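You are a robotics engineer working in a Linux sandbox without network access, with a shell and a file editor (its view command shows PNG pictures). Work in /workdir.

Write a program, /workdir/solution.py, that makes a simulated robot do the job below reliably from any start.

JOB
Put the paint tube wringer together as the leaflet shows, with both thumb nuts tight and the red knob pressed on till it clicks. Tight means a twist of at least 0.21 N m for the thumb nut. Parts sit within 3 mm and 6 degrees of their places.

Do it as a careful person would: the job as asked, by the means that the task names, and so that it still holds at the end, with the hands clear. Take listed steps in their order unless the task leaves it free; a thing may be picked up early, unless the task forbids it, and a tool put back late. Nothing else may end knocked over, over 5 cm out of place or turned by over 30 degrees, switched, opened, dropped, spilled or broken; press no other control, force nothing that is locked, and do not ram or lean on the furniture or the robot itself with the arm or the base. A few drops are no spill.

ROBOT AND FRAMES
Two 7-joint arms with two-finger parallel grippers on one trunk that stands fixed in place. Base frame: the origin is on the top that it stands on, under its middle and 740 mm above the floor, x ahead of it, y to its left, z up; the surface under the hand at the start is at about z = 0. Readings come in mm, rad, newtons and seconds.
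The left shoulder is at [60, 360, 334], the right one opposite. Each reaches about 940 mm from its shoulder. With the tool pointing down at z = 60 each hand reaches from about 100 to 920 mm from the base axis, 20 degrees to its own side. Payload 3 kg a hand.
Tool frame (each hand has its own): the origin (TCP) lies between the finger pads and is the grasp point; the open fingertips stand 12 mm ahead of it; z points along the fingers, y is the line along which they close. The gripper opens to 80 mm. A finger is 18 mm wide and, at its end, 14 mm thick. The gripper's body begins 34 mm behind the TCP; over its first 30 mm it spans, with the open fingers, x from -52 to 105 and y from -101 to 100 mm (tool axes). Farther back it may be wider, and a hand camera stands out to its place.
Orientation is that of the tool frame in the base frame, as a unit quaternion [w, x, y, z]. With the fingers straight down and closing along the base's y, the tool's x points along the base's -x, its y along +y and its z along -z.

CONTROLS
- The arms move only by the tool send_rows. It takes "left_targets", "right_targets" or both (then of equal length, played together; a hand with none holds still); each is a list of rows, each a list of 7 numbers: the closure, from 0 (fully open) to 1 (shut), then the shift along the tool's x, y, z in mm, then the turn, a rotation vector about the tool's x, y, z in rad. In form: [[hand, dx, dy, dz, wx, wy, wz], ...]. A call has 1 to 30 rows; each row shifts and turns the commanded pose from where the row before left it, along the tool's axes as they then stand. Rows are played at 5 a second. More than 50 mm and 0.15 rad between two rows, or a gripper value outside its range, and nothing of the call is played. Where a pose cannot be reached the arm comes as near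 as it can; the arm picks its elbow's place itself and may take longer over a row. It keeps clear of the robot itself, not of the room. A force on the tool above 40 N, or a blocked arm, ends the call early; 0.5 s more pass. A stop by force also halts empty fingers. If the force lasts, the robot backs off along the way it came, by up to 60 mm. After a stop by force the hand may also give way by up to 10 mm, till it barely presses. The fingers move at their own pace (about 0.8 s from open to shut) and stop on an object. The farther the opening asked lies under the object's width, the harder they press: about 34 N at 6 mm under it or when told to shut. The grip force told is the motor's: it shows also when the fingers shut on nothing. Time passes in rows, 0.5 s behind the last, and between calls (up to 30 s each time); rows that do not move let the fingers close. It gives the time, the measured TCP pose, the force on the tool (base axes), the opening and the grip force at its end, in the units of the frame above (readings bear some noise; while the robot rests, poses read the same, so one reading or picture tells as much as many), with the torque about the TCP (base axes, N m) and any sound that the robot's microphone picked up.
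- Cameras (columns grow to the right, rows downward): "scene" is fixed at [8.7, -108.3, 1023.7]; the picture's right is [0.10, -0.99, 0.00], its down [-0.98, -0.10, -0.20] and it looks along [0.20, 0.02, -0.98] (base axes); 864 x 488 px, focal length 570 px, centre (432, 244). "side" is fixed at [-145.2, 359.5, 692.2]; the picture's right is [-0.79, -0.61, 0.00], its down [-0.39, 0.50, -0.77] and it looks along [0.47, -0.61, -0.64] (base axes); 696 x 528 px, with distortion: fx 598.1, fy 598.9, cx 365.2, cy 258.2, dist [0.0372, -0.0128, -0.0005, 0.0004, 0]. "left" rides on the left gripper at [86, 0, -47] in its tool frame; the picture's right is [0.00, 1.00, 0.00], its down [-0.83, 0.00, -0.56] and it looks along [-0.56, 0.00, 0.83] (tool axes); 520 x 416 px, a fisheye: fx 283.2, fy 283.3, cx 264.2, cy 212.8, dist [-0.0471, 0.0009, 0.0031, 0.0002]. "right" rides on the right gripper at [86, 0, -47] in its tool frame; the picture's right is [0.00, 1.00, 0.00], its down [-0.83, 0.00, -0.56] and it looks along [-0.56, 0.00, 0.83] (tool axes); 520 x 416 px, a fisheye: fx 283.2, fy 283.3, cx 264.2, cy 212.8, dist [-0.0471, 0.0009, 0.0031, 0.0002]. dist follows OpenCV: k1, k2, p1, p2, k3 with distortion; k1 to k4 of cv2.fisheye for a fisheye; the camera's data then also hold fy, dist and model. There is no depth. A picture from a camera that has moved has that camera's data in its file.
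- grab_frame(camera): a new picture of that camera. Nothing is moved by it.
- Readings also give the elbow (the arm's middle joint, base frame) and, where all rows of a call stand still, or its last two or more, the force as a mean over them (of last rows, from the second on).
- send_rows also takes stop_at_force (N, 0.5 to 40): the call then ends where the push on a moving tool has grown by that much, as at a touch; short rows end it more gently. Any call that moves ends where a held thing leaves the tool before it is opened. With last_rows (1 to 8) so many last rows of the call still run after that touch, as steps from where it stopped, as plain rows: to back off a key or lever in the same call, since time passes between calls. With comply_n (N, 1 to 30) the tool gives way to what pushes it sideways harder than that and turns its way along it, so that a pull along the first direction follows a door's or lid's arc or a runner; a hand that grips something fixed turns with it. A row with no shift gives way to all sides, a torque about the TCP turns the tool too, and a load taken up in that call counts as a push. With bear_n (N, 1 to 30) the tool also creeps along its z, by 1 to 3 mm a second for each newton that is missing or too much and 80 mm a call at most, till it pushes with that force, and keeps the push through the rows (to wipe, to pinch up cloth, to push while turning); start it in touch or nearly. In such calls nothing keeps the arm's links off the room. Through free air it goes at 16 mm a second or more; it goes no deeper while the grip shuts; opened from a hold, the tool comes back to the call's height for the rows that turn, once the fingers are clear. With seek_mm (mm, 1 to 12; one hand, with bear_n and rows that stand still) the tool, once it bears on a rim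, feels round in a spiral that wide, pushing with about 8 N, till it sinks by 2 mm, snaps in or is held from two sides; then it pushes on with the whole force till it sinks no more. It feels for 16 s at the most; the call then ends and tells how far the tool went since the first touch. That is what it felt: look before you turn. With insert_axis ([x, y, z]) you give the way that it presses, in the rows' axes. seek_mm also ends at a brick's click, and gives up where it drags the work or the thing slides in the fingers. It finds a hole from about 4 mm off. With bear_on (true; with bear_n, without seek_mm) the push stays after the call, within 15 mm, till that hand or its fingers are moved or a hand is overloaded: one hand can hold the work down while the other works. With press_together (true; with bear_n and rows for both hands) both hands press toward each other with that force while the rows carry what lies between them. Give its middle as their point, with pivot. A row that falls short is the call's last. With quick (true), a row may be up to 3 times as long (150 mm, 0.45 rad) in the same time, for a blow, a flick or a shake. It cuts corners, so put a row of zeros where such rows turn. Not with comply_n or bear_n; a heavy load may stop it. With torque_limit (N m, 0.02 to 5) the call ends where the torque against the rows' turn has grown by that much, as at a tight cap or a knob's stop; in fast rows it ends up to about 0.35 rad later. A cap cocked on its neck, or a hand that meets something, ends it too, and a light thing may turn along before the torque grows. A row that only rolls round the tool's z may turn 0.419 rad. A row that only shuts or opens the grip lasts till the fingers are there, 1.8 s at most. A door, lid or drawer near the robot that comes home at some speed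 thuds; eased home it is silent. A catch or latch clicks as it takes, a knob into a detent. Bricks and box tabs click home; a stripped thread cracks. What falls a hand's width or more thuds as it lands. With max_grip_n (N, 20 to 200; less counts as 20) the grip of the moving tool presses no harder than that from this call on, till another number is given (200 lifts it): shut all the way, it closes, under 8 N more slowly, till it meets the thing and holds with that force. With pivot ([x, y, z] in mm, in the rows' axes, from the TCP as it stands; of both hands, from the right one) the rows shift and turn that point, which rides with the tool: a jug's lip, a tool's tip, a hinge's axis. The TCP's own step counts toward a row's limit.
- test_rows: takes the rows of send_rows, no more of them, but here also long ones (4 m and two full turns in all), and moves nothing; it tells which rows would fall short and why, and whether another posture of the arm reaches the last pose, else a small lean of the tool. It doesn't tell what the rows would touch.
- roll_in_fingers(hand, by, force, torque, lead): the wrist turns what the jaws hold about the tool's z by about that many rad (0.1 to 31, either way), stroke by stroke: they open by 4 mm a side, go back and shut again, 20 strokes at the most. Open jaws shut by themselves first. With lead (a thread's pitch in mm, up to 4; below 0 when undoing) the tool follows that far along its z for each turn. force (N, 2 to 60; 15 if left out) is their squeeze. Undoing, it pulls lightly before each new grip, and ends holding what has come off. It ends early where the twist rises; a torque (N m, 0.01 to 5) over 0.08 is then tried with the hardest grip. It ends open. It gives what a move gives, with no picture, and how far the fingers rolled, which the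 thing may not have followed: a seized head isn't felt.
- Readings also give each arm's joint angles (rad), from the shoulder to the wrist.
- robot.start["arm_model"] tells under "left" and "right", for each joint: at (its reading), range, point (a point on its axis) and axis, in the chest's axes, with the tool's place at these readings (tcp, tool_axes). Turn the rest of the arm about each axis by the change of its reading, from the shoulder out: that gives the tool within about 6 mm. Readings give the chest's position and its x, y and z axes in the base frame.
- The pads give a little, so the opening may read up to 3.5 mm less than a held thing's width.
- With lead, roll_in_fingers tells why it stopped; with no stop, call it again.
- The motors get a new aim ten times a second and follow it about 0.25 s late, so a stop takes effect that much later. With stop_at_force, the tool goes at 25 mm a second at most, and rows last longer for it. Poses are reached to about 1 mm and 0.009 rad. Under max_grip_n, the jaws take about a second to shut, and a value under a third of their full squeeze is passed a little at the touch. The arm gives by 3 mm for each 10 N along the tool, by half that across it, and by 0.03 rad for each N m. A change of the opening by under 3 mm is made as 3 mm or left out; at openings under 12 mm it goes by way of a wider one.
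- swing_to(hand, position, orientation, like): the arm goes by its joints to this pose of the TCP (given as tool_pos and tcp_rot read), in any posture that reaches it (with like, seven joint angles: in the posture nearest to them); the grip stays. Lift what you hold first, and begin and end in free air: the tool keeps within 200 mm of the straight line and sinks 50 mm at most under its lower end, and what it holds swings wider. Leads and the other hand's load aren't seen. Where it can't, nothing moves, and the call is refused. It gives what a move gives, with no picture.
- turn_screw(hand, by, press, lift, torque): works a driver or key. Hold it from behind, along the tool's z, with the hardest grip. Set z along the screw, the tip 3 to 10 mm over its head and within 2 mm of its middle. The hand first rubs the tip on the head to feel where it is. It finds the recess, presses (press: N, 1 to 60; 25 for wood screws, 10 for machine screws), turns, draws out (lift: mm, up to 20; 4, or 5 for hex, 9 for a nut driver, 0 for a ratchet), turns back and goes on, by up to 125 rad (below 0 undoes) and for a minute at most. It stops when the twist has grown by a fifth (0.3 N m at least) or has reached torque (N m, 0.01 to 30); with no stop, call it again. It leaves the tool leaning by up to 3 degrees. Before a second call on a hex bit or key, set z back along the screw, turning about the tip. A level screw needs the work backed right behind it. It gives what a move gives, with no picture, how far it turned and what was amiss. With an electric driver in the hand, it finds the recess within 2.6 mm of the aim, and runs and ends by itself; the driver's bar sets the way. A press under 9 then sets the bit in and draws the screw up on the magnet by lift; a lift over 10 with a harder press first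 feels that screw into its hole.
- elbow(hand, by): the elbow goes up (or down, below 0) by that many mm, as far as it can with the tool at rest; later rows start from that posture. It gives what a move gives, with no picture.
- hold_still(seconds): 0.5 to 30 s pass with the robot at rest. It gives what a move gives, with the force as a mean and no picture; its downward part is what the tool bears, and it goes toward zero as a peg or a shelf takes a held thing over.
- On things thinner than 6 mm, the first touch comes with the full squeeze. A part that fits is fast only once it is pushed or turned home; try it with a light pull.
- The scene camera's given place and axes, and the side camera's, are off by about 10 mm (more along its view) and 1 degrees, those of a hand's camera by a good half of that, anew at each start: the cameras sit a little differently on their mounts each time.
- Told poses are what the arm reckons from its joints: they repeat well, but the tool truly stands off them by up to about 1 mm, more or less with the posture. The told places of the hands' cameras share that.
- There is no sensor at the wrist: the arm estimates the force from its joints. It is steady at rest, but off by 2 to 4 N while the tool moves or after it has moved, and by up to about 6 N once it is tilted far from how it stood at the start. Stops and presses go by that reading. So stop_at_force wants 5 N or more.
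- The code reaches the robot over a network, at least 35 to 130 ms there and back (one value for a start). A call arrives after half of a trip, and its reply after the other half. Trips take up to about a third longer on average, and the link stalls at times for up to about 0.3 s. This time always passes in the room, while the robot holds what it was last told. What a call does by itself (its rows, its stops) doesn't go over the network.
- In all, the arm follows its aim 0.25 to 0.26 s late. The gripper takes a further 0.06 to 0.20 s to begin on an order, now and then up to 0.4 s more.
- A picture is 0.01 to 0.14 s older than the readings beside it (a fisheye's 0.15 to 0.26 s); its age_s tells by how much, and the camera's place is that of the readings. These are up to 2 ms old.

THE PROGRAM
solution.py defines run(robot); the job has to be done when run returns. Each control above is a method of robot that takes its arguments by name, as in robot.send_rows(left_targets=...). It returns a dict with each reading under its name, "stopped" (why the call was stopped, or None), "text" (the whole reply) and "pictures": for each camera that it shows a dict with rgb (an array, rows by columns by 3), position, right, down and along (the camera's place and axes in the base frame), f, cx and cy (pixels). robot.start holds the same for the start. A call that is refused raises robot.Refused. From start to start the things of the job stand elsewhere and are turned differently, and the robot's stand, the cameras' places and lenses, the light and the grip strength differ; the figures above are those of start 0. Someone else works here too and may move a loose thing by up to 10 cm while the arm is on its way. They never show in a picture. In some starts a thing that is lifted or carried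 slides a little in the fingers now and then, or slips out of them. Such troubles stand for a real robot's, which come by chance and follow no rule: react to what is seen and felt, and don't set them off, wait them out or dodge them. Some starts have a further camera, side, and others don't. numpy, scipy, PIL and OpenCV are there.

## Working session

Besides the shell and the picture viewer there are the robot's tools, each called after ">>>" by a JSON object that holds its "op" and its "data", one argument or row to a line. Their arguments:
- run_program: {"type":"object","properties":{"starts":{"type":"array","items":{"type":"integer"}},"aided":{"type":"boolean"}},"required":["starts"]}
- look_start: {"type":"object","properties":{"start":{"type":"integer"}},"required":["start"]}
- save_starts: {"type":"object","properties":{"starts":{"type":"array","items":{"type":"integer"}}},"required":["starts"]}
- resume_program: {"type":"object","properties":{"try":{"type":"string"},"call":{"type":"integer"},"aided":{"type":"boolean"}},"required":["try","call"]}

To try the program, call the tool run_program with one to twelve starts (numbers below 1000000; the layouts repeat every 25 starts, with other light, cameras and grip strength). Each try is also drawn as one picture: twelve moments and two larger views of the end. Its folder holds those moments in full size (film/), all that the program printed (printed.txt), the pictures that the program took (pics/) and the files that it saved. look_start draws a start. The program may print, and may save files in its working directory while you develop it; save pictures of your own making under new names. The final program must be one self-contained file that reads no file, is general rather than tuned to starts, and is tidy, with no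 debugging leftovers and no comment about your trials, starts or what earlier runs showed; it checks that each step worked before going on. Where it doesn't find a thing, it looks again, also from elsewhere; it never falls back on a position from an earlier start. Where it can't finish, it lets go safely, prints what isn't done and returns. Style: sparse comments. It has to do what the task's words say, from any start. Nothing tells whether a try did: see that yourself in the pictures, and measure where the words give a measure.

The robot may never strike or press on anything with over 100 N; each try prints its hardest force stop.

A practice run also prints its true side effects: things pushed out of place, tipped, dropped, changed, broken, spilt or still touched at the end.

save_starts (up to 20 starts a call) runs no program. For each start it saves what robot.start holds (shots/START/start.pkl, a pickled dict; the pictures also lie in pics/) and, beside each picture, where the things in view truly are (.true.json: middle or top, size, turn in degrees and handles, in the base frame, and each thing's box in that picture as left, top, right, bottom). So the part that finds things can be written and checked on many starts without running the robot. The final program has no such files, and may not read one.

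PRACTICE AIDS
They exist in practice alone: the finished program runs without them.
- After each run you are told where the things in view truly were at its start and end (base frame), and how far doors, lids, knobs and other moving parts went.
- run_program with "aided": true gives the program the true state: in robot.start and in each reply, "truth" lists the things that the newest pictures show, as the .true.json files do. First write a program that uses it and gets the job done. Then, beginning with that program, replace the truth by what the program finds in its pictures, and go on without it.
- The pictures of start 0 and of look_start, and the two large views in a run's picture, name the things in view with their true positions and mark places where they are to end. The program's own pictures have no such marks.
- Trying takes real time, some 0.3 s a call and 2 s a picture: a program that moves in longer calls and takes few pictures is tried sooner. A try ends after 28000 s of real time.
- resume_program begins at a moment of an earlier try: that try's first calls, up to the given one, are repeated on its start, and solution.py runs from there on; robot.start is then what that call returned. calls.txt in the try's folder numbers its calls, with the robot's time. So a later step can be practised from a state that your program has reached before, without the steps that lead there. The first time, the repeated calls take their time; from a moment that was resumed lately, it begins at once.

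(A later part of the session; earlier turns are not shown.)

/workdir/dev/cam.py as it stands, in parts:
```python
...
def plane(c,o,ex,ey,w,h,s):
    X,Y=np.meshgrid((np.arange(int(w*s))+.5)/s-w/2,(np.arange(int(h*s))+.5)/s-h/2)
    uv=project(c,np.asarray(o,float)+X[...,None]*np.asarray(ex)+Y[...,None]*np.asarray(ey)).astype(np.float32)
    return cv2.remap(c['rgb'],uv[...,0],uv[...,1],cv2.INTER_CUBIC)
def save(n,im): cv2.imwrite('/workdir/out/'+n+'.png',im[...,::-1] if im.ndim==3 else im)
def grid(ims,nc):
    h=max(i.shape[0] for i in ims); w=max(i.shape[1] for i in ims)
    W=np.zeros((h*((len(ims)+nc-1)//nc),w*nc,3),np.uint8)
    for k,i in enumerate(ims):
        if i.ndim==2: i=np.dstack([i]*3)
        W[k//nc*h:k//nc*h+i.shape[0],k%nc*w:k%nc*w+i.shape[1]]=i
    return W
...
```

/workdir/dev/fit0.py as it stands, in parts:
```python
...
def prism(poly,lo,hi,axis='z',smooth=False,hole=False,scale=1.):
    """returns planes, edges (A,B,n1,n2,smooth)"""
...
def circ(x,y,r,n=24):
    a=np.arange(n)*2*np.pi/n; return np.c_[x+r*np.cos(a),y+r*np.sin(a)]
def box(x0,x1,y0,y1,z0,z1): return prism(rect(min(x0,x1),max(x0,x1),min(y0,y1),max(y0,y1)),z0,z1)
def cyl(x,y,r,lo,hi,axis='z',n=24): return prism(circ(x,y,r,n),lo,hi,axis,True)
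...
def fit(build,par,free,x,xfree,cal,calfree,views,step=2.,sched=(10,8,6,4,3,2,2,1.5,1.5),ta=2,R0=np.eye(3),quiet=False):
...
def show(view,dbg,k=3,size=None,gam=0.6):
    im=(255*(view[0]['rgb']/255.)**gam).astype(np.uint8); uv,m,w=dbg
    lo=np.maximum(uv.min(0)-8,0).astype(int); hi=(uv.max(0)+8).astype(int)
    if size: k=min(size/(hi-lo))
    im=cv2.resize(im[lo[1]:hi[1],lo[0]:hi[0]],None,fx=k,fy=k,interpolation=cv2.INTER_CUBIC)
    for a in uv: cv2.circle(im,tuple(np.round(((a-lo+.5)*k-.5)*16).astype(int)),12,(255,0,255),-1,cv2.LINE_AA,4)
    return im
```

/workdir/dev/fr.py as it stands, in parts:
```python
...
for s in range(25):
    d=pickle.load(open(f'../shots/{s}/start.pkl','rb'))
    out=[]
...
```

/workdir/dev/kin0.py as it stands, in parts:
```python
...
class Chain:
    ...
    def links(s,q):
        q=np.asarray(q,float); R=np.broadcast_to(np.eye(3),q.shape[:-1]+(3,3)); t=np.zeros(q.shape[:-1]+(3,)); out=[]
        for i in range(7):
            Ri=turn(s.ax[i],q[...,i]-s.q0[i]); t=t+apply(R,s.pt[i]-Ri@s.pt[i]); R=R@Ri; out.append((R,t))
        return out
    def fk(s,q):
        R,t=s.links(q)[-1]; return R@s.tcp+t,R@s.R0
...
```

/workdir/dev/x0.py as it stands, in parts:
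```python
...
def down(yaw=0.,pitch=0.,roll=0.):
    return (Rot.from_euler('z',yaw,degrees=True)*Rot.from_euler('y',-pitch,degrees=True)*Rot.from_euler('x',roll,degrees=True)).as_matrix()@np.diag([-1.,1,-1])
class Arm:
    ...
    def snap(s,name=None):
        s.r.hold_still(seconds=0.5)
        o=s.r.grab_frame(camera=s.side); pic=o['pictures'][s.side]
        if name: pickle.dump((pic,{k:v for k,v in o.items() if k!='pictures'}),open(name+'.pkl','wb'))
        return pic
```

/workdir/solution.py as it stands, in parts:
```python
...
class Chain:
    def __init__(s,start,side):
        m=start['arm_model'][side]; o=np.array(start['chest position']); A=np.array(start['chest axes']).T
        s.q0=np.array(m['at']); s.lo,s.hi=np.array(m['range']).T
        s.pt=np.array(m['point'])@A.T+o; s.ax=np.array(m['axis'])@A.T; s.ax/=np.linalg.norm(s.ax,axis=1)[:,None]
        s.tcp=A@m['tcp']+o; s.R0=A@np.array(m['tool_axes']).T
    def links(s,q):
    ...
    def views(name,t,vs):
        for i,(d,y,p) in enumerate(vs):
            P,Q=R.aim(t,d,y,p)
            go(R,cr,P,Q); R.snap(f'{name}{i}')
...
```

View /workdir/out/a.png

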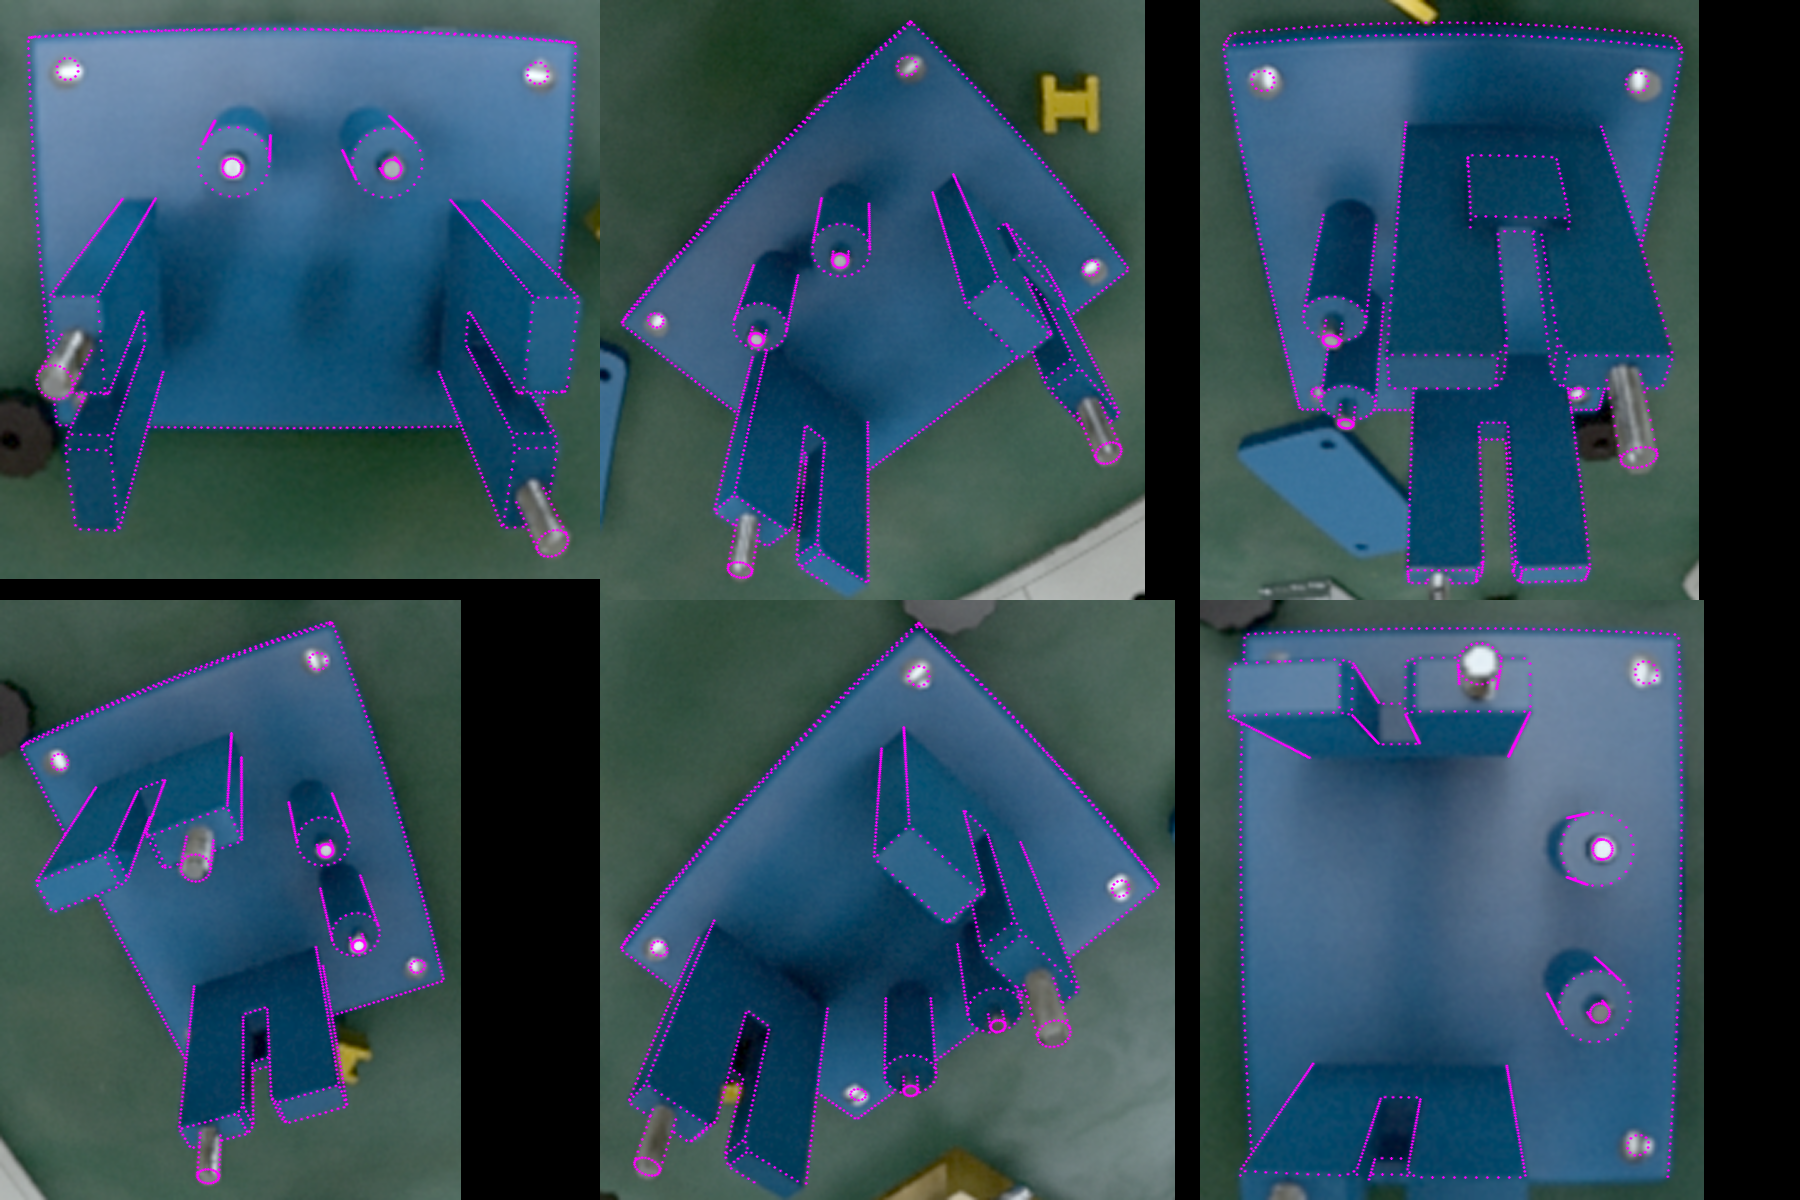

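```bash
cd /workdir/dev; cat > f2.py <<'E'
from fit0 import *
_,_,cal=pickle.load(open('frame5.pkl','rb'))
V=lambda r,ns:[pickle.load(open(f'../runs/{r}_start5/{n}.pkl','rb')) for n in ns]
rad=lambda d:np.radians(d)*100
def block(p): return [box(-p['w'],p['w'],s*p['g'],s*p['t'],0,p['h']) for s in(1,-1)]+[box(-p['web'],p['web'],-p['g'],p['g'],0,p['h'])]
def nut(p): return [cyl(0,0,p['r'],p['z0'],p['h']),cyl(0,0,p['rc'],0,p['z0']),prism(circ(0,0,p['rh'],16),0,p['h'],hole=True)]
def guide(p): return [box(-p['d'],p['d'],s*p['i'],s*p['w'],0,p['h']) for s in(1,-1)]+[box(-p['d'],p['d'],-p['i'],p['i'],0,p['f'])]+[prism(circ(p['hx'],s*p['hy'],p['rh'],16),0,p['f'],hole=True) for s in(1,-1)]
def rr(a,b,r):
    return [(sx*(a-r)+r*np.cos(t),sy*(b-r)+r*np.sin(t)) for k,(sx,sy) in enumerate(((1,1),(-1,1),(-1,-1),(1,-1))) for t in k*np.pi/2+np.linspace(0,np.pi/2,4)]
def bridge(p): return [prism(rr(p['a'],p['b'],p['r']),0,p['h'],smooth=True)]+[prism(circ(s*p['hx'],s*p['hy'],p['rh'],16),0,p['h'],hole=True) for s in(1,-1)]
def knob(p): return [cyl(0,0,p['r'],-p['t'],0,'y'),cyl(0,0,p['rh'],0,p['l'],'y'),prism(circ(0,0,p['rb'],16),0,p['l'],'y',hole=True)]
def rollers(p):
    o=[]
    for x,e in ((28,p['e1']),(-28,p['e2'])):
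        o+=[cyl(0,x*p['d']/28,p['r'],-p['b'],p['b'],'y'),cyl(0,x*p['d']/28,p['ra'],p['b'],p['e0'],'y'),cyl(0,x*p['d']/28,p['ra'],-e,-p['b'],'y')]
    return o
ims=[]
def do(name,b,par,x,views,xf=(0,1,5),fix=(),n=2,**k):
    print(name)
    p,x,_,dbg=fit(b,par,[k for k in par if k not in fix],x,xf,cal,[],views,sched=(8,6,5,4,4,3,3,2,2,1.5,1.5),**k)
    print('  yaw',np.degrees(x[5]/100))
    for i in np.linspace(0,len(views)-1,n).astype(int): ims.append(show(views[i],dbg[i],size=400))
do('block',block,dict(w=9,g=5.3,t=8.5,h=18,web=4),[305,-661,0,0,0,rad(64-90)],V('005',[f'block{i}' for i in range(5)]),(0,1,2,5),step=1,ta=1)
do('nut',nut,dict(r=14,z0=3,h=15,rc=7,rh=3.5),[330,-539,0,0,0,0],V('005',[f'nut{i}' for i in range(3)]),(0,1),fix=['rc'],step=1,ta=1,n=1)
do('guide',guide,dict(d=26,i=26,w=28,h=16,f=5,hx=0,hy=17,rh=3),[213,-538,0,0,0,rad(113-90)],V('005',[f'guide{i}' for i in range(2)]))
do('bridge',bridge,dict(a=26,b=56,r=6,h=8,hx=17,hy=45,rh=3.5),[249,-398,0,0,0,rad(-66+90)],V('005',['bridge-398_140','bridge-398_80','bridge-450_150']),n=1)
do('knob',knob,dict(r=23,t=12,rh=8,l=14,rb=4),[341,-26,29,0,0,rad(63-90)],V('004',[f'knob{i}' for i in range(8)]),(0,1,2,5),n=3)
do('rollers',rollers,dict(d=28,r=12,b=36,ra=4,e0=49.5,e1=68.5,e2=49.5),[139,-139,24,0,0,rad(1)],V('004',[f'roll{i}' for i in (0,1,3,4,5,6)]),(0,1,2,5),n=3)
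save('a',grid(ims,4))
E
time python3 f2.py
```

```text
block
med 0.28 848 x [ 304.49 -659.99    1.64    0.      0.    -46.59] cal [-4.65  0.1   2.    0.04 -0.33  0.19]
{'w': 8.92, 'g': 5.37, 't': 8.8, 'h': 17.07, 'web': 4.2}
  yaw -26.696886714818366
nut
med 0.45 471 x [ 329.22 -538.4     0.      0.      0.      0.  ] cal [-4.65  0.1   2.    0.04 -0.33  0.19]
{'r': 13.83, 'z0': 5.51, 'h': 15.23, 'rc': 7.0, 'rh': 3.61}
  yaw 0.0
guide
med 0.16 458 x [ 212.92 -537.92    0.      0.      0.     39.02] cal [-4.65  0.1   2.    0.04 -0.33  0.19]
{'d': 26.06, 'i': 24.72, 'w': 27.95, 'h': 16.3, 'f': 6.58, 'hx': -0.02, 'hy': 16.99, 'rh': 3.09}
  yaw 22.356873787079095
bridge
med 0.15 774 x [ 248.82 -397.33    0.      0.      0.     40.88] cal [-4.65  0.1   2.    0.04 -0.33  0.19]
{'a': 26.29, 'b': 56.58, 'r': 7.04, 'h': 7.23, 'hx': 17.13, 'hy': 45.32, 'rh': 3.13}
  yaw 23.424990487438784
knob
med 0.53 994 x [339.84 -25.19  28.91   0.     0.   -48.19] cal [-4.65  0.1   2.    0.04 -0.33  0.19]
{'r': 22.49, 't': 11.64, 'rh': 8.92, 'l': 13.96, 'rb': 4.99}
  yaw -27.613695349482114
rollers
med 0.47 1848 x [ 139.08 -138.56   25.09    0.      0.      0.4 ] cal [-4.65  0.1   2.    0.04 -0.33  0.19]
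{'d': 28.39, 'r': 11.17, 'b': 34.97, 'ra': 3.59, 'e0': 48.58, 'e1': 67.11, 'e2': 49.18}
  yaw 0.23160212370055072
real	0m2.136s
user	0m2.108s
sys	0m0.104s
```

View /workdir/out/a.png

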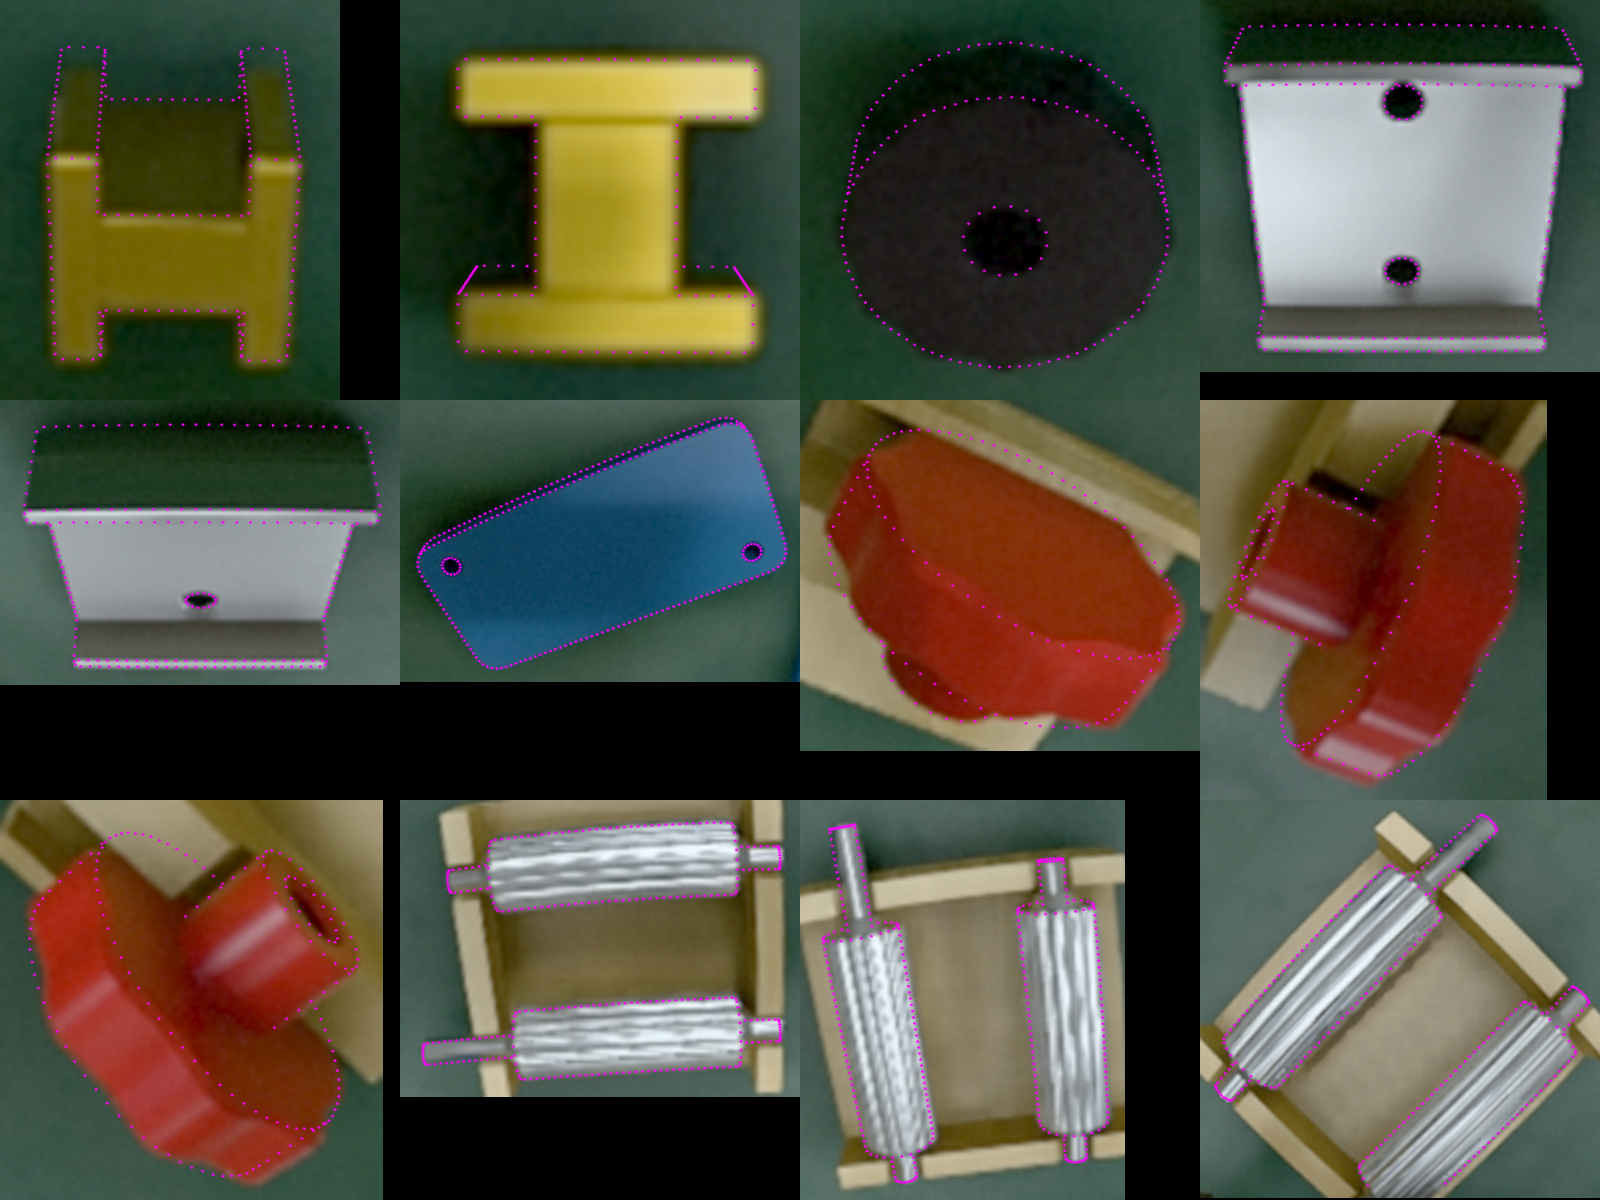

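```bash
cd /workdir/dev; cat > t1.py <<'E'
import pickle
from kin0 import *
from x0 import down,quat,Rot
from cam import *
np.set_printoptions(precision=2,suppress=True,linewidth=200)
def track(c,q,p,R,n=100):
    p0,R0=c.fk(q); w=Rot.from_matrix(R@R0.T).as_rotvec()
    for k in range(1,n+1):
        pt=p0+(p-p0)*k/n; Rt=Rot.from_rotvec(w*k/n).as_matrix()@R0
        for it in range(2):
            L=c.links(q); pp,RR=c.fk(q)
            ax=np.array([L[i][0]@c.ax[i] for i in range(7)]); pts=np.array([L[i][0]@c.pt[i]+L[i][1] for i in range(7)])
            J=np.r_[np.cross(ax,pp-pts).T/1000,ax.T]
            q=q+np.linalg.pinv(J)@np.r_[(pt-pp)/1000,Rot.from_matrix(Rt@RR.T).as_rotvec()]
    return q
d=pickle.load(open('../shots/0/start.pkl','rb')); c=Chain(d,'left')
q=track(c,c.q0,np.array([600,-12,400.]),down(0)); q=track(c,q,np.array([400,360,400.]),down(0)); print(q,'real [0.25, -0.719, -0.202, 2.536, -0.136, 1.316, 0.131]')
d=pickle.load(open('../shots/5/start.pkl','rb')); c=Chain(d,'right')
q=np.array([1.05,-0.25,-1.57,2.66,2.64,-0.54,-3.22]); print(track(c,q,np.array([249.4,-397.6,138.4]),down(0)),'real [ 0.72 -0.2  -0.78  2.84  2.82 -0.46 -2.9 ]')
q=np.array([0.72,-0.2,-0.78,2.84,2.82,-0.46,-2.9]); print(track(c,q,np.array([249.4,-397.6,108.4]),down(0)),'real [ 1.2  -0.09 -1.29  2.84  2.88 -0.34 -2.98]')
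q=np.array([0.9,-0.36,-1.11,2.83,2.52,-0.57,-2.79]); print(track(c,q,np.array([219.6,-499.7,149.7]),down(0)),'real [ 0.61 -0.36 -1.11  2.82  2.53 -0.57 -3.09]')
ims=[]
for s in range(25):
    d=pickle.load(open(f'../shots/{s}/start.pkl','rb'))
    acc=np.zeros((250,330,3),np.uint8)
    for cn in ('scene','side','right'):
        c=d['pictures'][cn]; im=plane(c,[350,-550,0],[0,-1,0],[-1,0,0],1320,1000,0.25); f=im.astype(int)
        m=(f[...,1]>f[...,0]*1.2+2)&(f[...,1]>f[...,2]*1.02)
        acc[...,('scene','side','right').index(cn)]|=m.astype(np.uint8)*255
    for y in (-700,-800,-900,-1000): cv2.line(acc,(int((-550-y)/4+165),0),(int((-550-y)/4+165),250),(128,128,128),1)
    for x in (700,0): cv2.line(acc,(0,int((350-x)/4+125)),(330,int((350-x)/4+125)),(128,128,128),1)
    cv2.putText(acc,str(s),(300,20),0,0.5,(255,255,255)); ims.append(acc)
save('a',grid(ims,5))
E
python3 t1.py
```

```text
[ 0.25 -0.71 -0.2   2.53 -0.14  1.31  0.13] real [0.25, -0.719, -0.202, 2.536, -0.136, 1.316, 0.131]
[ 0.81 -0.22 -0.86  2.85  2.77 -0.46 -2.84] real [ 0.72 -0.2  -0.78  2.84  2.82 -0.46 -2.9 ]
[ 0.84 -0.03 -1.01  2.83  3.06 -0.33 -3.23] real [ 1.2  -0.09 -1.29  2.84  2.88 -0.34 -2.98]
[ 0.71 -0.46 -1.16  2.85  2.38 -0.63 -2.9 ] real [ 0.61 -0.36 -1.11  2.82  2.53 -0.57 -3.09]
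```

View /workdir/out/a.png

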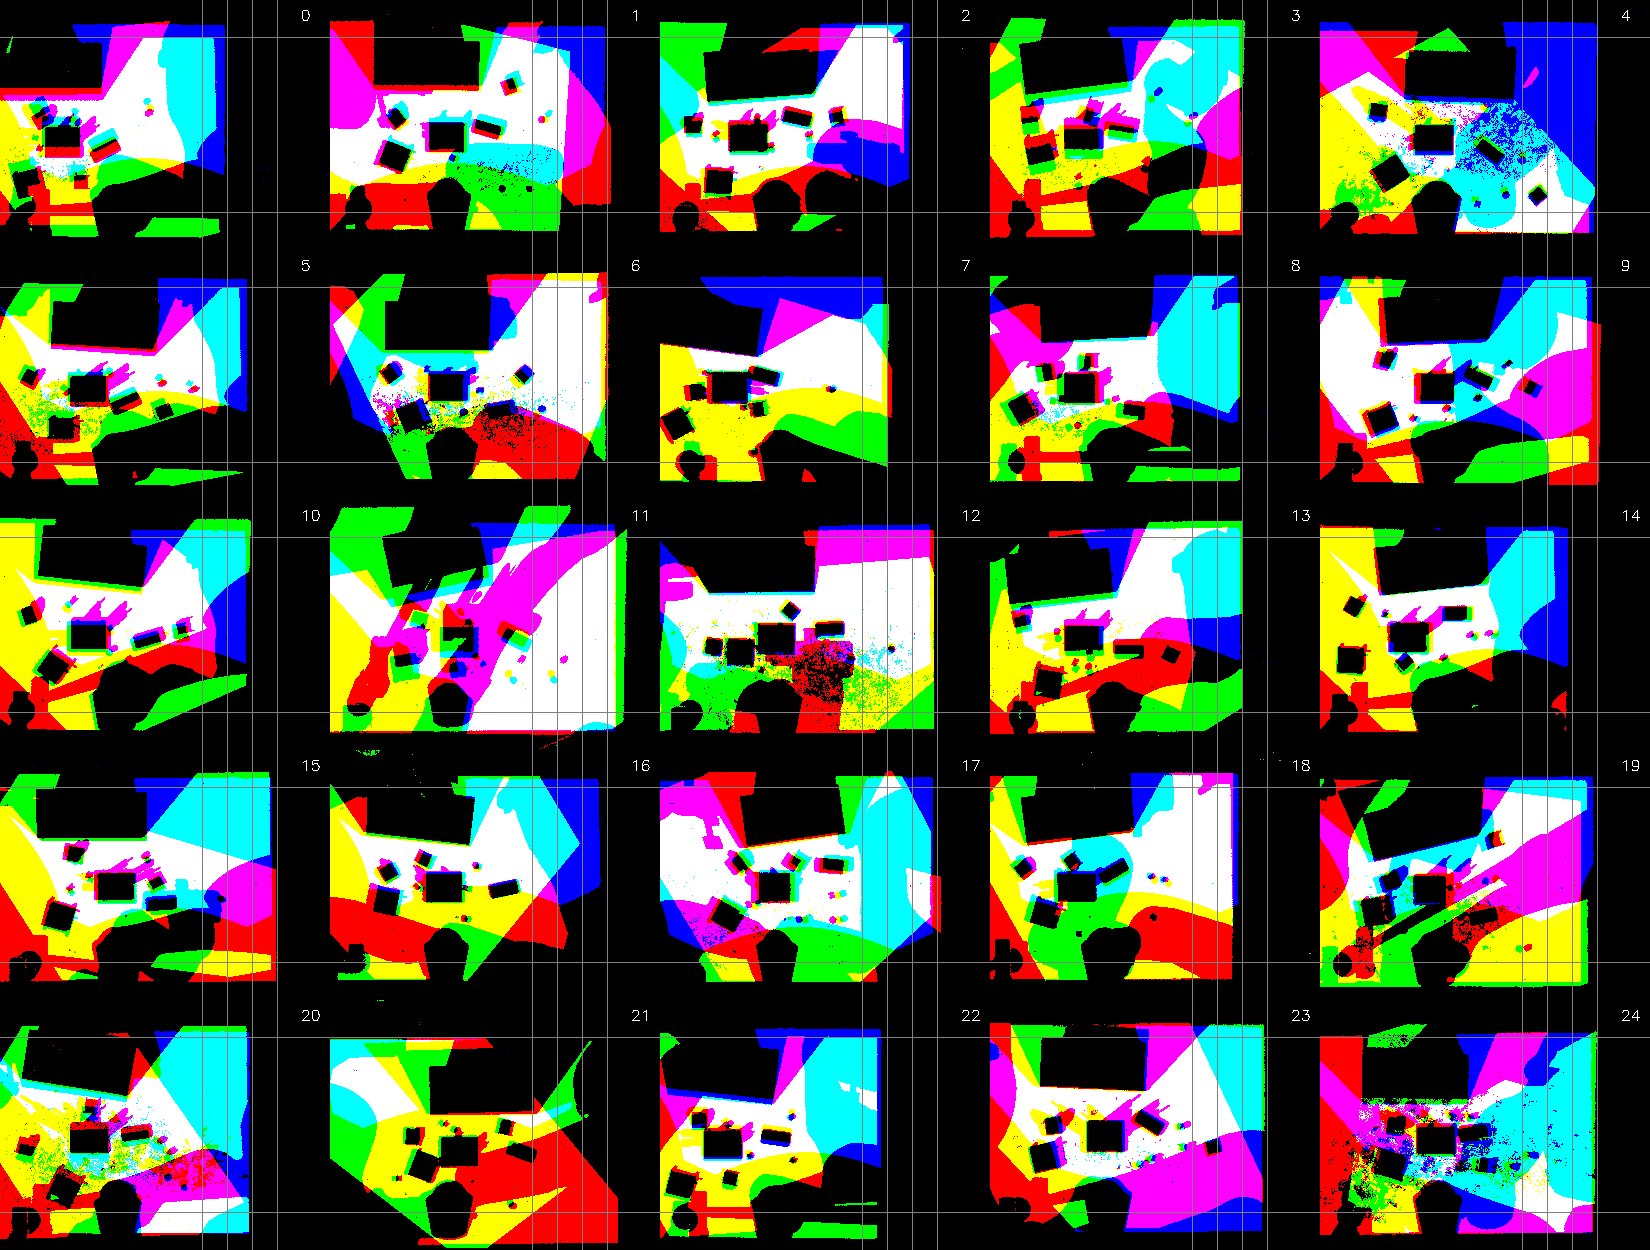

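```bash
cd /workdir
mkdir -p src; cat > src/a_math.py <<'E'
"""Puts the paint tube wringer together, guided by the hand cameras. Lengths are in mm."""
from itertools import product

import cv2
import numpy as np
from scipy.spatial.transform import Rotation

EX, EY, EZ = np.eye(3)
HAND_DOWN = np.diag([-1.0, 1.0, -1.0, 1.0])


class Failed(Exception):
    """A step did not work out."""


# ---------------------------------------------------------------- poses

def turn(axis, angle):
    x, y, z = axis / np.linalg.norm(axis)
    k = np.array([[0, -z, y], [z, 0, -x], [-y, x, 0]])
    angle = np.asarray(angle, float)[..., None, None]
    return np.eye(3) + np.sin(angle) * k + (1 - np.cos(angle)) * (k @ k)


def pose(position=(0, 0, 0), rotation=np.eye(3)):
    position = np.asarray(position, float)
    out = np.zeros(np.broadcast_shapes(position.shape[:-1], rotation.shape[:-2]) + (4, 4))
    out[..., :3, :3], out[..., :3, 3], out[..., 3, 3] = rotation, position, 1
    return out


def shift(x=0.0, y=0.0, z=0.0):
    return pose((x, y, z))


def spin(axis, degrees):
    return pose(rotation=turn(axis, np.radians(degrees)))


def inverse(t):
    return np.linalg.inv(t)


def rotate(rotation, vector):
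    return np.einsum('...ij,...j->...i', rotation, vector)


def carry(t, points):
    return np.asarray(points, float) @ t[:3, :3].T + t[:3, 3]


def rotvec(rotation):
    return Rotation.from_matrix(rotation).as_rotvec()


def nudge(step):
    return pose(step[:3], Rotation.from_rotvec(step[3:]).as_matrix())


def between(a, b, fraction):
    w = rotvec(a[:3, :3].T @ b[:3, :3])
    return pose(a[:3, 3] + fraction * (b[:3, 3] - a[:3, 3]),
                a[:3, :3] @ Rotation.from_rotvec(fraction * w).as_matrix())


def apart(a, b):
    """Distance and angle in degrees between two poses."""
    return (np.linalg.norm(a[:3, 3] - b[:3, 3]),
            np.degrees(np.linalg.norm(rotvec(a[:3, :3].T @ b[:3, :3]))))


def sampled(waypoints, step):
    out = [waypoints[0]]
    for a, b in zip(waypoints, waypoints[1:]):
        distance, angle = apart(a, b)
        n = max(1, int(np.ceil(max(distance, 2 * angle) / step)))
        out += [between(a, b, (i + 1) / n) for i in range(n)]
    return np.array(out)


def heading(t):
    return np.degrees(np.arctan2(-t[0, 1], t[1, 1]))


E
cat > src/b_kin.py <<'E'
# ---------------------------------------------------------------- kinematics

def angle_about(axis, a, b):
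    return np.arctan2(np.cross(a, b) @ axis, (a * b).sum(-1) - (a @ axis) * (b @ axis))


def two_turns(outer, inner, a, b, branch):
    """Angles about two crossing axes that together take vector a to vector b."""
    c, normal = outer @ inner, np.cross(outer, inner)
    u = (c * (a @ inner) - b @ outer) / (c * c - 1)
    v = (c * (b @ outer) - a @ inner) / (c * c - 1)
    w = branch * np.sqrt(((a * a).sum(-1) - u * u - v * v - 2 * u * v * c) / (normal @ normal))
    middle = u[:, None] * outer + v[:, None] * inner + w[:, None] * normal
    return angle_about(outer, middle, b), angle_about(inner, a, middle)


class Chain:
    """One arm's joints, and the balls that stand for its links."""

    def __init__(self, start, side):
        model = start['arm_model'][side]
        chest = pose(start['chest position'], np.array(start['chest axes']).T)
        self.rest = np.array(model['at'])
        self.low, self.high = np.array(model['range']).T
        self.points = carry(chest, model['point'])
        self.axes = np.array(model['axis']) @ chest[:3, :3].T
        self.axes /= np.linalg.norm(self.axes, axis=1)[:, None]
        self.tool = chest @ pose(model['tcp'], Rotation.from_matrix(np.array(model['tool_axes']).T).as_matrix())
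        self.shoulder = self.points[1]
        self.foot = self.shoulder * [1, 1, 0]

        hand = 1 if side == 'right' else -1
        shoulder, elbow, wrist = self.points[[1, 3, 5]]
        across, bend, tilt = hand * self.axes[[1, 3, 5]]
        upper = (self.points[2] - shoulder) / np.linalg.norm(self.points[2] - shoulder)
        fore = self.axes[4] * np.sign(self.axes[4] @ (wrist - elbow))
        balls = [(0, self.foot + z * EZ, r) for z, r in ((15, 74), (55, 70), (95, 64), (135, 59), (175, 58), (210, 58))]
        balls += [(1, shoulder - z * EZ - y * across, 58) for z, y in ((85, 30), (45, 55), (0, 72), (0, 25))]
        balls += [(2, shoulder + z * upper + y * across, 58)
                  for z, y in ((0, 72), (0, 25), (50, 55), (100, 25), (150, 0), (200, 0))]
        balls += [(3, shoulder + 255 * upper + 20 * bend, 66), (3, elbow + 55 * bend, 62), (4, elbow - 55 * bend, 62)]
        balls += [(5, wrist - z * fore + y * tilt, r) for z, y, r in (
            (330, -20, 66), (270, 0, 60), (215, 10, 58), (165, 50, 45), (115, 80, 38), (65, 85, 40), (0, 75, 54))]
        balls += [(6, wrist, 52)] + [(6, carry(self.tool, (0, 0, -z)), 50) for z in (165, 205, 245)]
        self.ball_link, self.ball_at, self.ball_radius = (np.array(column) for column in zip(*balls))
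        self.trunk = np.flatnonzero(self.ball_link <= 2)
        self.far = np.flatnonzero(self.ball_link >= 5)[-7:]

    def links(self, q):
        out = [np.broadcast_to(np.eye(4), q.shape[:-1] + (4, 4))]
        for i, (point, axis) in enumerate(zip(self.points, self.axes)):
            rotation = turn(axis, q[..., i] - self.rest[i])
            out.append(out[-1] @ pose(point - rotation @ point, rotation))
        return np.stack(out, -3)

    def forward(self, q):
        return self.links(q)[..., 7, :, :] @ self.tool

    def balls(self, links):
        links = links[..., self.ball_link, :, :]
        return rotate(links[..., :3, :3], self.ball_at) + links[..., :3, 3]

    def margin(self, q):
        return np.minimum(q - self.low, self.high - q).min(-1)

    def postures(self, target, spacing=0.06):
        """All joint sets that reach a tool pose, for a row of angles of the last joint."""
        last = np.arange(self.low[6], self.high[6], spacing)
        wrist_branch, shoulder_branch = np.repeat([[1, 1, -1, -1], [1, -1, 1, -1]], len(last), axis=1)
        d7 = np.tile(last, 4) - self.rest[6]
        (shoulder, elbow, wrist), axes = self.points[[1, 3, 5]], self.axes
        motion, unroll = target @ inverse(self.tool), turn(axes[6], -d7)
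        outer = motion[:3, :3] @ unroll
        reach = shoulder - carry(motion, unroll @ (wrist - self.points[6]) + self.points[6])
        fore, upper = wrist - elbow, shoulder - elbow
        bent = angle_about(axes[3], upper, fore)
        with np.errstate(invalid='ignore'):
            cosine = (fore @ fore + upper @ upper - (reach ** 2).sum(-1)) / (2 * np.sqrt((fore @ fore) * (upper @ upper)))
            d4 = np.sign(bent) * np.arccos(cosine) - bent
            unbend = turn(axes[3], -d4)
            d5, d6 = two_turns(axes[4], axes[5], rotate(outer.transpose(0, 2, 1), reach), unbend @ upper - fore, wrist_branch)
            inner = outer @ turn(axes[5], -d6) @ turn(axes[4], -d5) @ unbend
            d1, d2 = two_turns(axes[0], axes[1], np.tile(axes[2], (len(d7), 1)), inner @ axes[2], shoulder_branch)
            d3 = angle_about(axes[2], axes[3], turn(axes[1], -d2) @ turn(axes[0], -d1) @ inner @ axes[3])
            middle = (self.low + self.high) / 2
            q = np.stack([d1, d2, d3, d4, d5, d6, d7], -1) + self.rest
            q = (q - middle + np.pi) % (2 * np.pi) - np.pi + middle
            return q[self.margin(q) > 0]

    def follow(self, q, poses):
        """Joint sets along a row of tool poses, by least joint motion as the arm itself goes."""
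        out = []
        for target in poses:
            for _ in range(2):
                links = self.links(q)
                tool = links[:, 7] @ self.tool
                axes = rotate(links[:, 1:, :3, :3], self.axes)
                points = rotate(links[:, 1:, :3, :3], self.points) + links[:, 1:, :3, 3]
                jacobian = np.concatenate([np.cross(axes, tool[:, None, :3, 3] - points) / 300, axes], -1)
                error = np.c_[(target[:3, 3] - tool[:, :3, 3]) / 300,
                              rotvec(target[:3, :3] @ tool[:, :3, :3].transpose(0, 2, 1))]
                square = jacobian.transpose(0, 2, 1) @ jacobian + 1e-5 * np.eye(6)
                q = q + rotate(jacobian, np.linalg.solve(square, error[..., None])[..., 0])
            out.append(q)
        return np.stack(out, 1)


E
cat > src/c_room.py <<'E'
# ---------------------------------------------------------------- clearances

FAR = 60.0


class Boxes:
    """Oriented boxes, each given as (x0, x1, y0, y1, z0, z1)."""

    def __init__(self, *spans, poses=None, halves=None):
        if poses is None:
            spans = np.array(spans, float).reshape(-1, 3, 2)
            poses, halves = pose(spans.mean(2)), np.ptp(spans, axis=2) / 2
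        self.poses, self.halves = poses, halves

    def at(self, t, grow=0.0):
        return Boxes(poses=t @ self.poses, halves=self.halves + grow)

    def __add__(self, other):
        return Boxes(poses=np.concatenate([self.poses, other.poses]), halves=np.concatenate([self.halves, other.halves]))


HAND_BODY = Boxes((-22, 22, -101, 101, -50, -34), (-26, 26, -102, 102, -70, -50), (-32, 32, -102, 102, -100, -70),
                  (-40, 40, -98, 98, -155, -100), (-53, -26, -19, 19, -79, -42), (25, 75, -6, 6, -96, -62),
                  (70, 107, -24, 24, -80, -45))


def finger_boxes(opening):
    return Boxes(*[(-x, x, s * (opening / 2 + y0), s * (opening / 2 + y1), z0, z1) for s in (1, -1)
                   for x, y0, y1, z0, z1 in ((9, 0, 14, -7, 12), (10, 6, 21, -18, -7), (11, 12, 28, -34, -18))])


def ball_gaps(centres, radii, poses, halves):
    """Gaps from balls (n, b) to boxes (n, k) or (k), as an array (n, b, k)."""
    local = (centres[:, None] - poses[..., None, :3, 3]) @ poses[..., :3, :3]
    outside = np.maximum(np.abs(local) - halves[:, None], 0)
    return (np.sqrt((outside ** 2).sum(-1)) - radii).transpose(0, 2, 1)


def box_gaps(tools, moving, fixed):
    """Least gap, by separating axes, between boxes riding on each tool pose and fixed boxes."""
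    riding = tools[:, None] @ moving.poses
    near = ball_gaps(riding[..., :3, 3], np.linalg.norm(moving.halves, axis=1), fixed.poses, fixed.halves)
    n, i, j = np.nonzero(near < FAR / 2)
    a, b, ha, hb = riding[n, i], fixed.poses[j], moving.halves[i], fixed.halves[j]
    back = a[:, :3, :3].transpose(0, 2, 1)
    r, t = back @ b[:, :3, :3], rotate(back, b[:, :3, 3] - a[:, :3, 3])
    size = np.abs(r)
    one, two = [1, 2, 0], [2, 0, 1]
    faces = np.maximum(np.abs(t) - ha - rotate(size, hb),
                       np.abs(rotate(r.transpose(0, 2, 1), t)) - hb - rotate(size.transpose(0, 2, 1), ha))
    edges = (np.abs(t[:, two, None] * r[:, one] - t[:, one, None] * r[:, two])
             - ha[:, one, None] * size[:, two] - ha[:, two, None] * size[:, one]
             - hb[:, None, one] * size[:, :, two] - hb[:, None, two] * size[:, :, one])
    edges = np.where(size < 0.999, edges / np.sqrt(np.maximum(1 - r * r, 1e-6)), -FAR)
    near[n, i, j] = np.maximum(faces.max(1), edges.max((1, 2)))
    return np.minimum(near.min((1, 2)), FAR)


class Space:
    """What one arm, with a given hand shape, has to keep clear of."""

    SELF_GAP = 14.0

    def __init__(self, arm, other, obstacles, hand):
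        self.chain, self.obstacles, self.hand = arm.chain, obstacles, hand
        self.other = other.chain.balls(other.chain.links(other.q)), other.chain.ball_radius + self.SELF_GAP
        self.obstacles += HAND_BODY.at(other.tool, 25)

    def hand_gap(self, tools):
        foot = self.chain.ball_link == 0
        centres = np.r_[self.other[0], self.chain.ball_at[foot]]
        radii = np.r_[self.other[1], self.chain.ball_radius[foot] + self.SELF_GAP]
        robot = ball_gaps(centres[None], radii, tools[:, None] @ self.hand.poses, self.hand.halves).min((1, 2))
        return np.minimum(box_gaps(tools, self.hand, self.obstacles), robot)

    def arm_gap(self, q):
        chain = self.chain
        links = chain.links(q)
        balls, radii = chain.balls(links), chain.ball_radius
        moving = chain.ball_link > 1
        room = ball_gaps(balls[:, moving], radii[moving], self.obstacles.poses, self.obstacles.halves)
        other = np.linalg.norm(balls[:, moving, None] - self.other[0], axis=-1) - radii[moving, None] - self.other[1]
        own = (np.linalg.norm(balls[:, chain.far, None] - balls[:, None, chain.trunk], axis=-1)
               - radii[chain.far, None] - radii[chain.trunk])
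        hand = ball_gaps(balls[:, chain.trunk], radii[chain.trunk],
                         (links[:, 7] @ chain.tool)[:, None] @ self.hand.poses, self.hand.halves)
        gaps = [room.min((1, 2)) - 10, other.min((1, 2)), own.min((1, 2)), hand.min((1, 2)) - self.SELF_GAP]
        return np.minimum(np.min(gaps, 0), FAR)

    def gap(self, q):
        return np.minimum(self.arm_gap(q), self.hand_gap(self.chain.forward(q)))

    def ways(self, path):
        """Postures at the start of a straight-lined tool path that can follow it, and their costs."""
        chain = self.chain
        q = chain.postures(path[0])
        q = q[chain.margin(q) > 0.02]
        if len(q):
            q = q[self.arm_gap(q) > 0]
        if not len(q):
            return q, np.zeros(0)
        poses = sampled(path, 14)
        track = chain.follow(q, poses)
        margin = chain.margin(track).min(1)
        stride = np.abs(np.diff(track, axis=1)).max((1, 2), initial=0)
        good = (margin > 0.02) & (stride < 0.3)
        q, track, margin, stride = q[good], track[good], margin[good], stride[good]
        if not len(q):
            return q, np.zeros(0)
        gap = np.min([self.arm_gap(track[:, i]) for i in {0, len(poses) // 2, len(poses) - 1}], 0)
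        elbow = chain.balls(chain.links(q))[:, chain.ball_link == 3, 2].min(1)
        cost = (6 * (1 - np.minimum(margin / 0.2, 1)) ** 2 + 4 * (1 - np.minimum(gap / 30, 1)) ** 2
                + 15 * np.maximum(stride - 0.08, 0) + np.maximum(560 - elbow, 0) / 120)
        return q[gap > 0], cost[gap > 0]

    def route(self, start, goal, random):
        """Joint waypoints from one posture to another, with more room the farther from both ends."""
        chain = self.chain
        ends = np.array([start, goal])
        end_gaps, end_tools = self.gap(ends), chain.forward(ends)[:, :3, 3]

        def free(a, b):
            n = int(np.abs(b - a).max() / 0.035) + 2
            line = a + np.linspace(0, 1, n)[:, None] * (b - a)
            for q in (line[::6], line):
                tools = chain.forward(q)
                away = np.linalg.norm(tools[:, None, :3, 3] - end_tools, axis=2)
                need = np.minimum((np.minimum(0.7 * end_gaps, end_gaps - 1) + 0.1 * away).min(1), 22)
                if (self.gap(q) < need).any() or (tools[:, 2, 2] > 0).any():
                    return False
            return True

        if free(start, goal):
            return [goal]
        trees = [[[start]], [[goal]]]
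        for i in range(700):
            grown, other = trees[i % 2], trees[1 - i % 2]
            aim = start + random.random() * (goal - start) + random.normal(size=7) * random.uniform(0.1, 1.0)
            aim = np.clip(aim, chain.low + 0.03, chain.high - 0.03)
            near = min(grown, key=lambda branch: np.linalg.norm(branch[-1] - aim))
            aim = near[-1] + (aim - near[-1]) * min(1, random.uniform(0.15, 1.0) / np.linalg.norm(aim - near[-1]))
            if not free(near[-1], aim):
                continue
            grown.append(near + [aim])
            meet = min(other, key=lambda branch: np.linalg.norm(branch[-1] - aim))
            if free(aim, meet[-1]):
                path = grown[-1] + meet[::-1]
                path = path[::-1] if i % 2 else path
                out, at = [], 0
                while at < len(path) - 1:
                    at = next(k for k in range(len(path) - 1, at, -1) if k == at + 1 or free(path[at], path[k]))
                    out.append(path[at])
                return out
        return None


E
cat > src/d_arm.py <<'E'
# ---------------------------------------------------------------- arm control

class Arm:
    def __init__(self, robot, side):
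        self.robot, self.side = robot, side
        self.chain = Chain(robot.start, side)
        self.lens = np.eye(4)
        self.calibrated = False
        self.closure = 0.0
        self.held = None
        self.read(robot.start)

    def read(self, reply):
        self.reply = reply
        w, x, y, z = reply[self.side + '_tcp_rot']
        self.tool = pose(reply[self.side + '_tool_pos'], Rotation.from_quat([x, y, z, w]).as_matrix())
        self.q = np.array(reply[self.side + '_joint angles'])
        self.width = reply[self.side + '_gripper_width']
        self.force = np.array(reply[self.side + '_wrist_force'])
        return reply['stopped']

    def rows(self, waypoints, speed):
        rows, at = [], self.tool
        for target in waypoints:
            distance, angle = apart(at, target)
            n = max(1, int(np.ceil(max(distance / (speed / 5), angle / min(8, speed / 10)))))
            for i in range(n):
                step = inverse(between(at, target, i / n)) @ between(at, target, (i + 1) / n)
                rows.append([self.closure, *step[:3, 3].tolist(), *rotvec(step[:3, :3]).tolist()])
            at = target
        return rows

    def play(self, rows, **options):
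        for i in range(0, len(rows), 30):
            if self.read(self.robot.send_rows(**{self.side + '_targets': rows[i:i + 30]}, **options)):
                break
        return self.reply['stopped']

    def still(self, count=1):
        return [[self.closure] + [0.0] * 6] * count

    def move(self, *waypoints, speed=100, **options):
        return self.play(self.rows(waypoints, speed) + self.still(), **options)

    def settle_at(self, target, speed=60):
        for _ in range(3):
            if self.move(target, speed=speed):
                raise Failed(f'the {self.side} hand was stopped: {self.reply["stopped"]}')
            distance, angle = apart(self.tool, target)
            if distance < 0.25 and angle < 0.25:
                break
        if distance > 1.5 or angle > 1.5:
            raise Failed(f'the {self.side} hand cannot reach its pose')

    def can_follow(self, waypoints):
        text = self.robot.test_rows(**{self.side + '_targets': self.rows(waypoints, 100)[:30]})['text']
        return 'would fall short' not in text

    def open_to(self, width, **options):
        self.closure = float(np.clip(1 - width / 80, 0, 1))
        self.play(self.still(), **options)

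    def swing(self, q, target=None):
        """Goes straight in joint space, in hops short enough for the arm to make no detour."""
        line = self.q + np.linspace(0, 1, 11)[:, None] * (q - self.q)
        track = self.chain.forward(line)[:, :3, 3]
        bulge = np.linalg.norm(track - np.linspace(track[0], track[-1], 11), axis=1).max()
        if bulge > 100 or track[:, 2].min() < min(track[0, 2], track[-1, 2]) - 25:
            self.swing(line[5])
            return self.swing(q, target)
        target = self.chain.forward(q) if target is None else target
        x, y, z, w = Rotation.from_matrix(target[:3, :3]).as_quat().tolist()
        if self.read(self.robot.swing_to(hand=self.side, position=target[:3, 3].tolist(),
                                         orientation=[w, x, y, z], like=q.tolist())):
            raise Failed(f'the {self.side} arm was stopped: {self.reply["stopped"]}')

    def look(self):
        self.read(self.robot.hold_still(seconds=0.5))
        return View(self.robot.grab_frame(camera=self.side)['pictures'][self.side], self)


E
```

```text
(no output)
```

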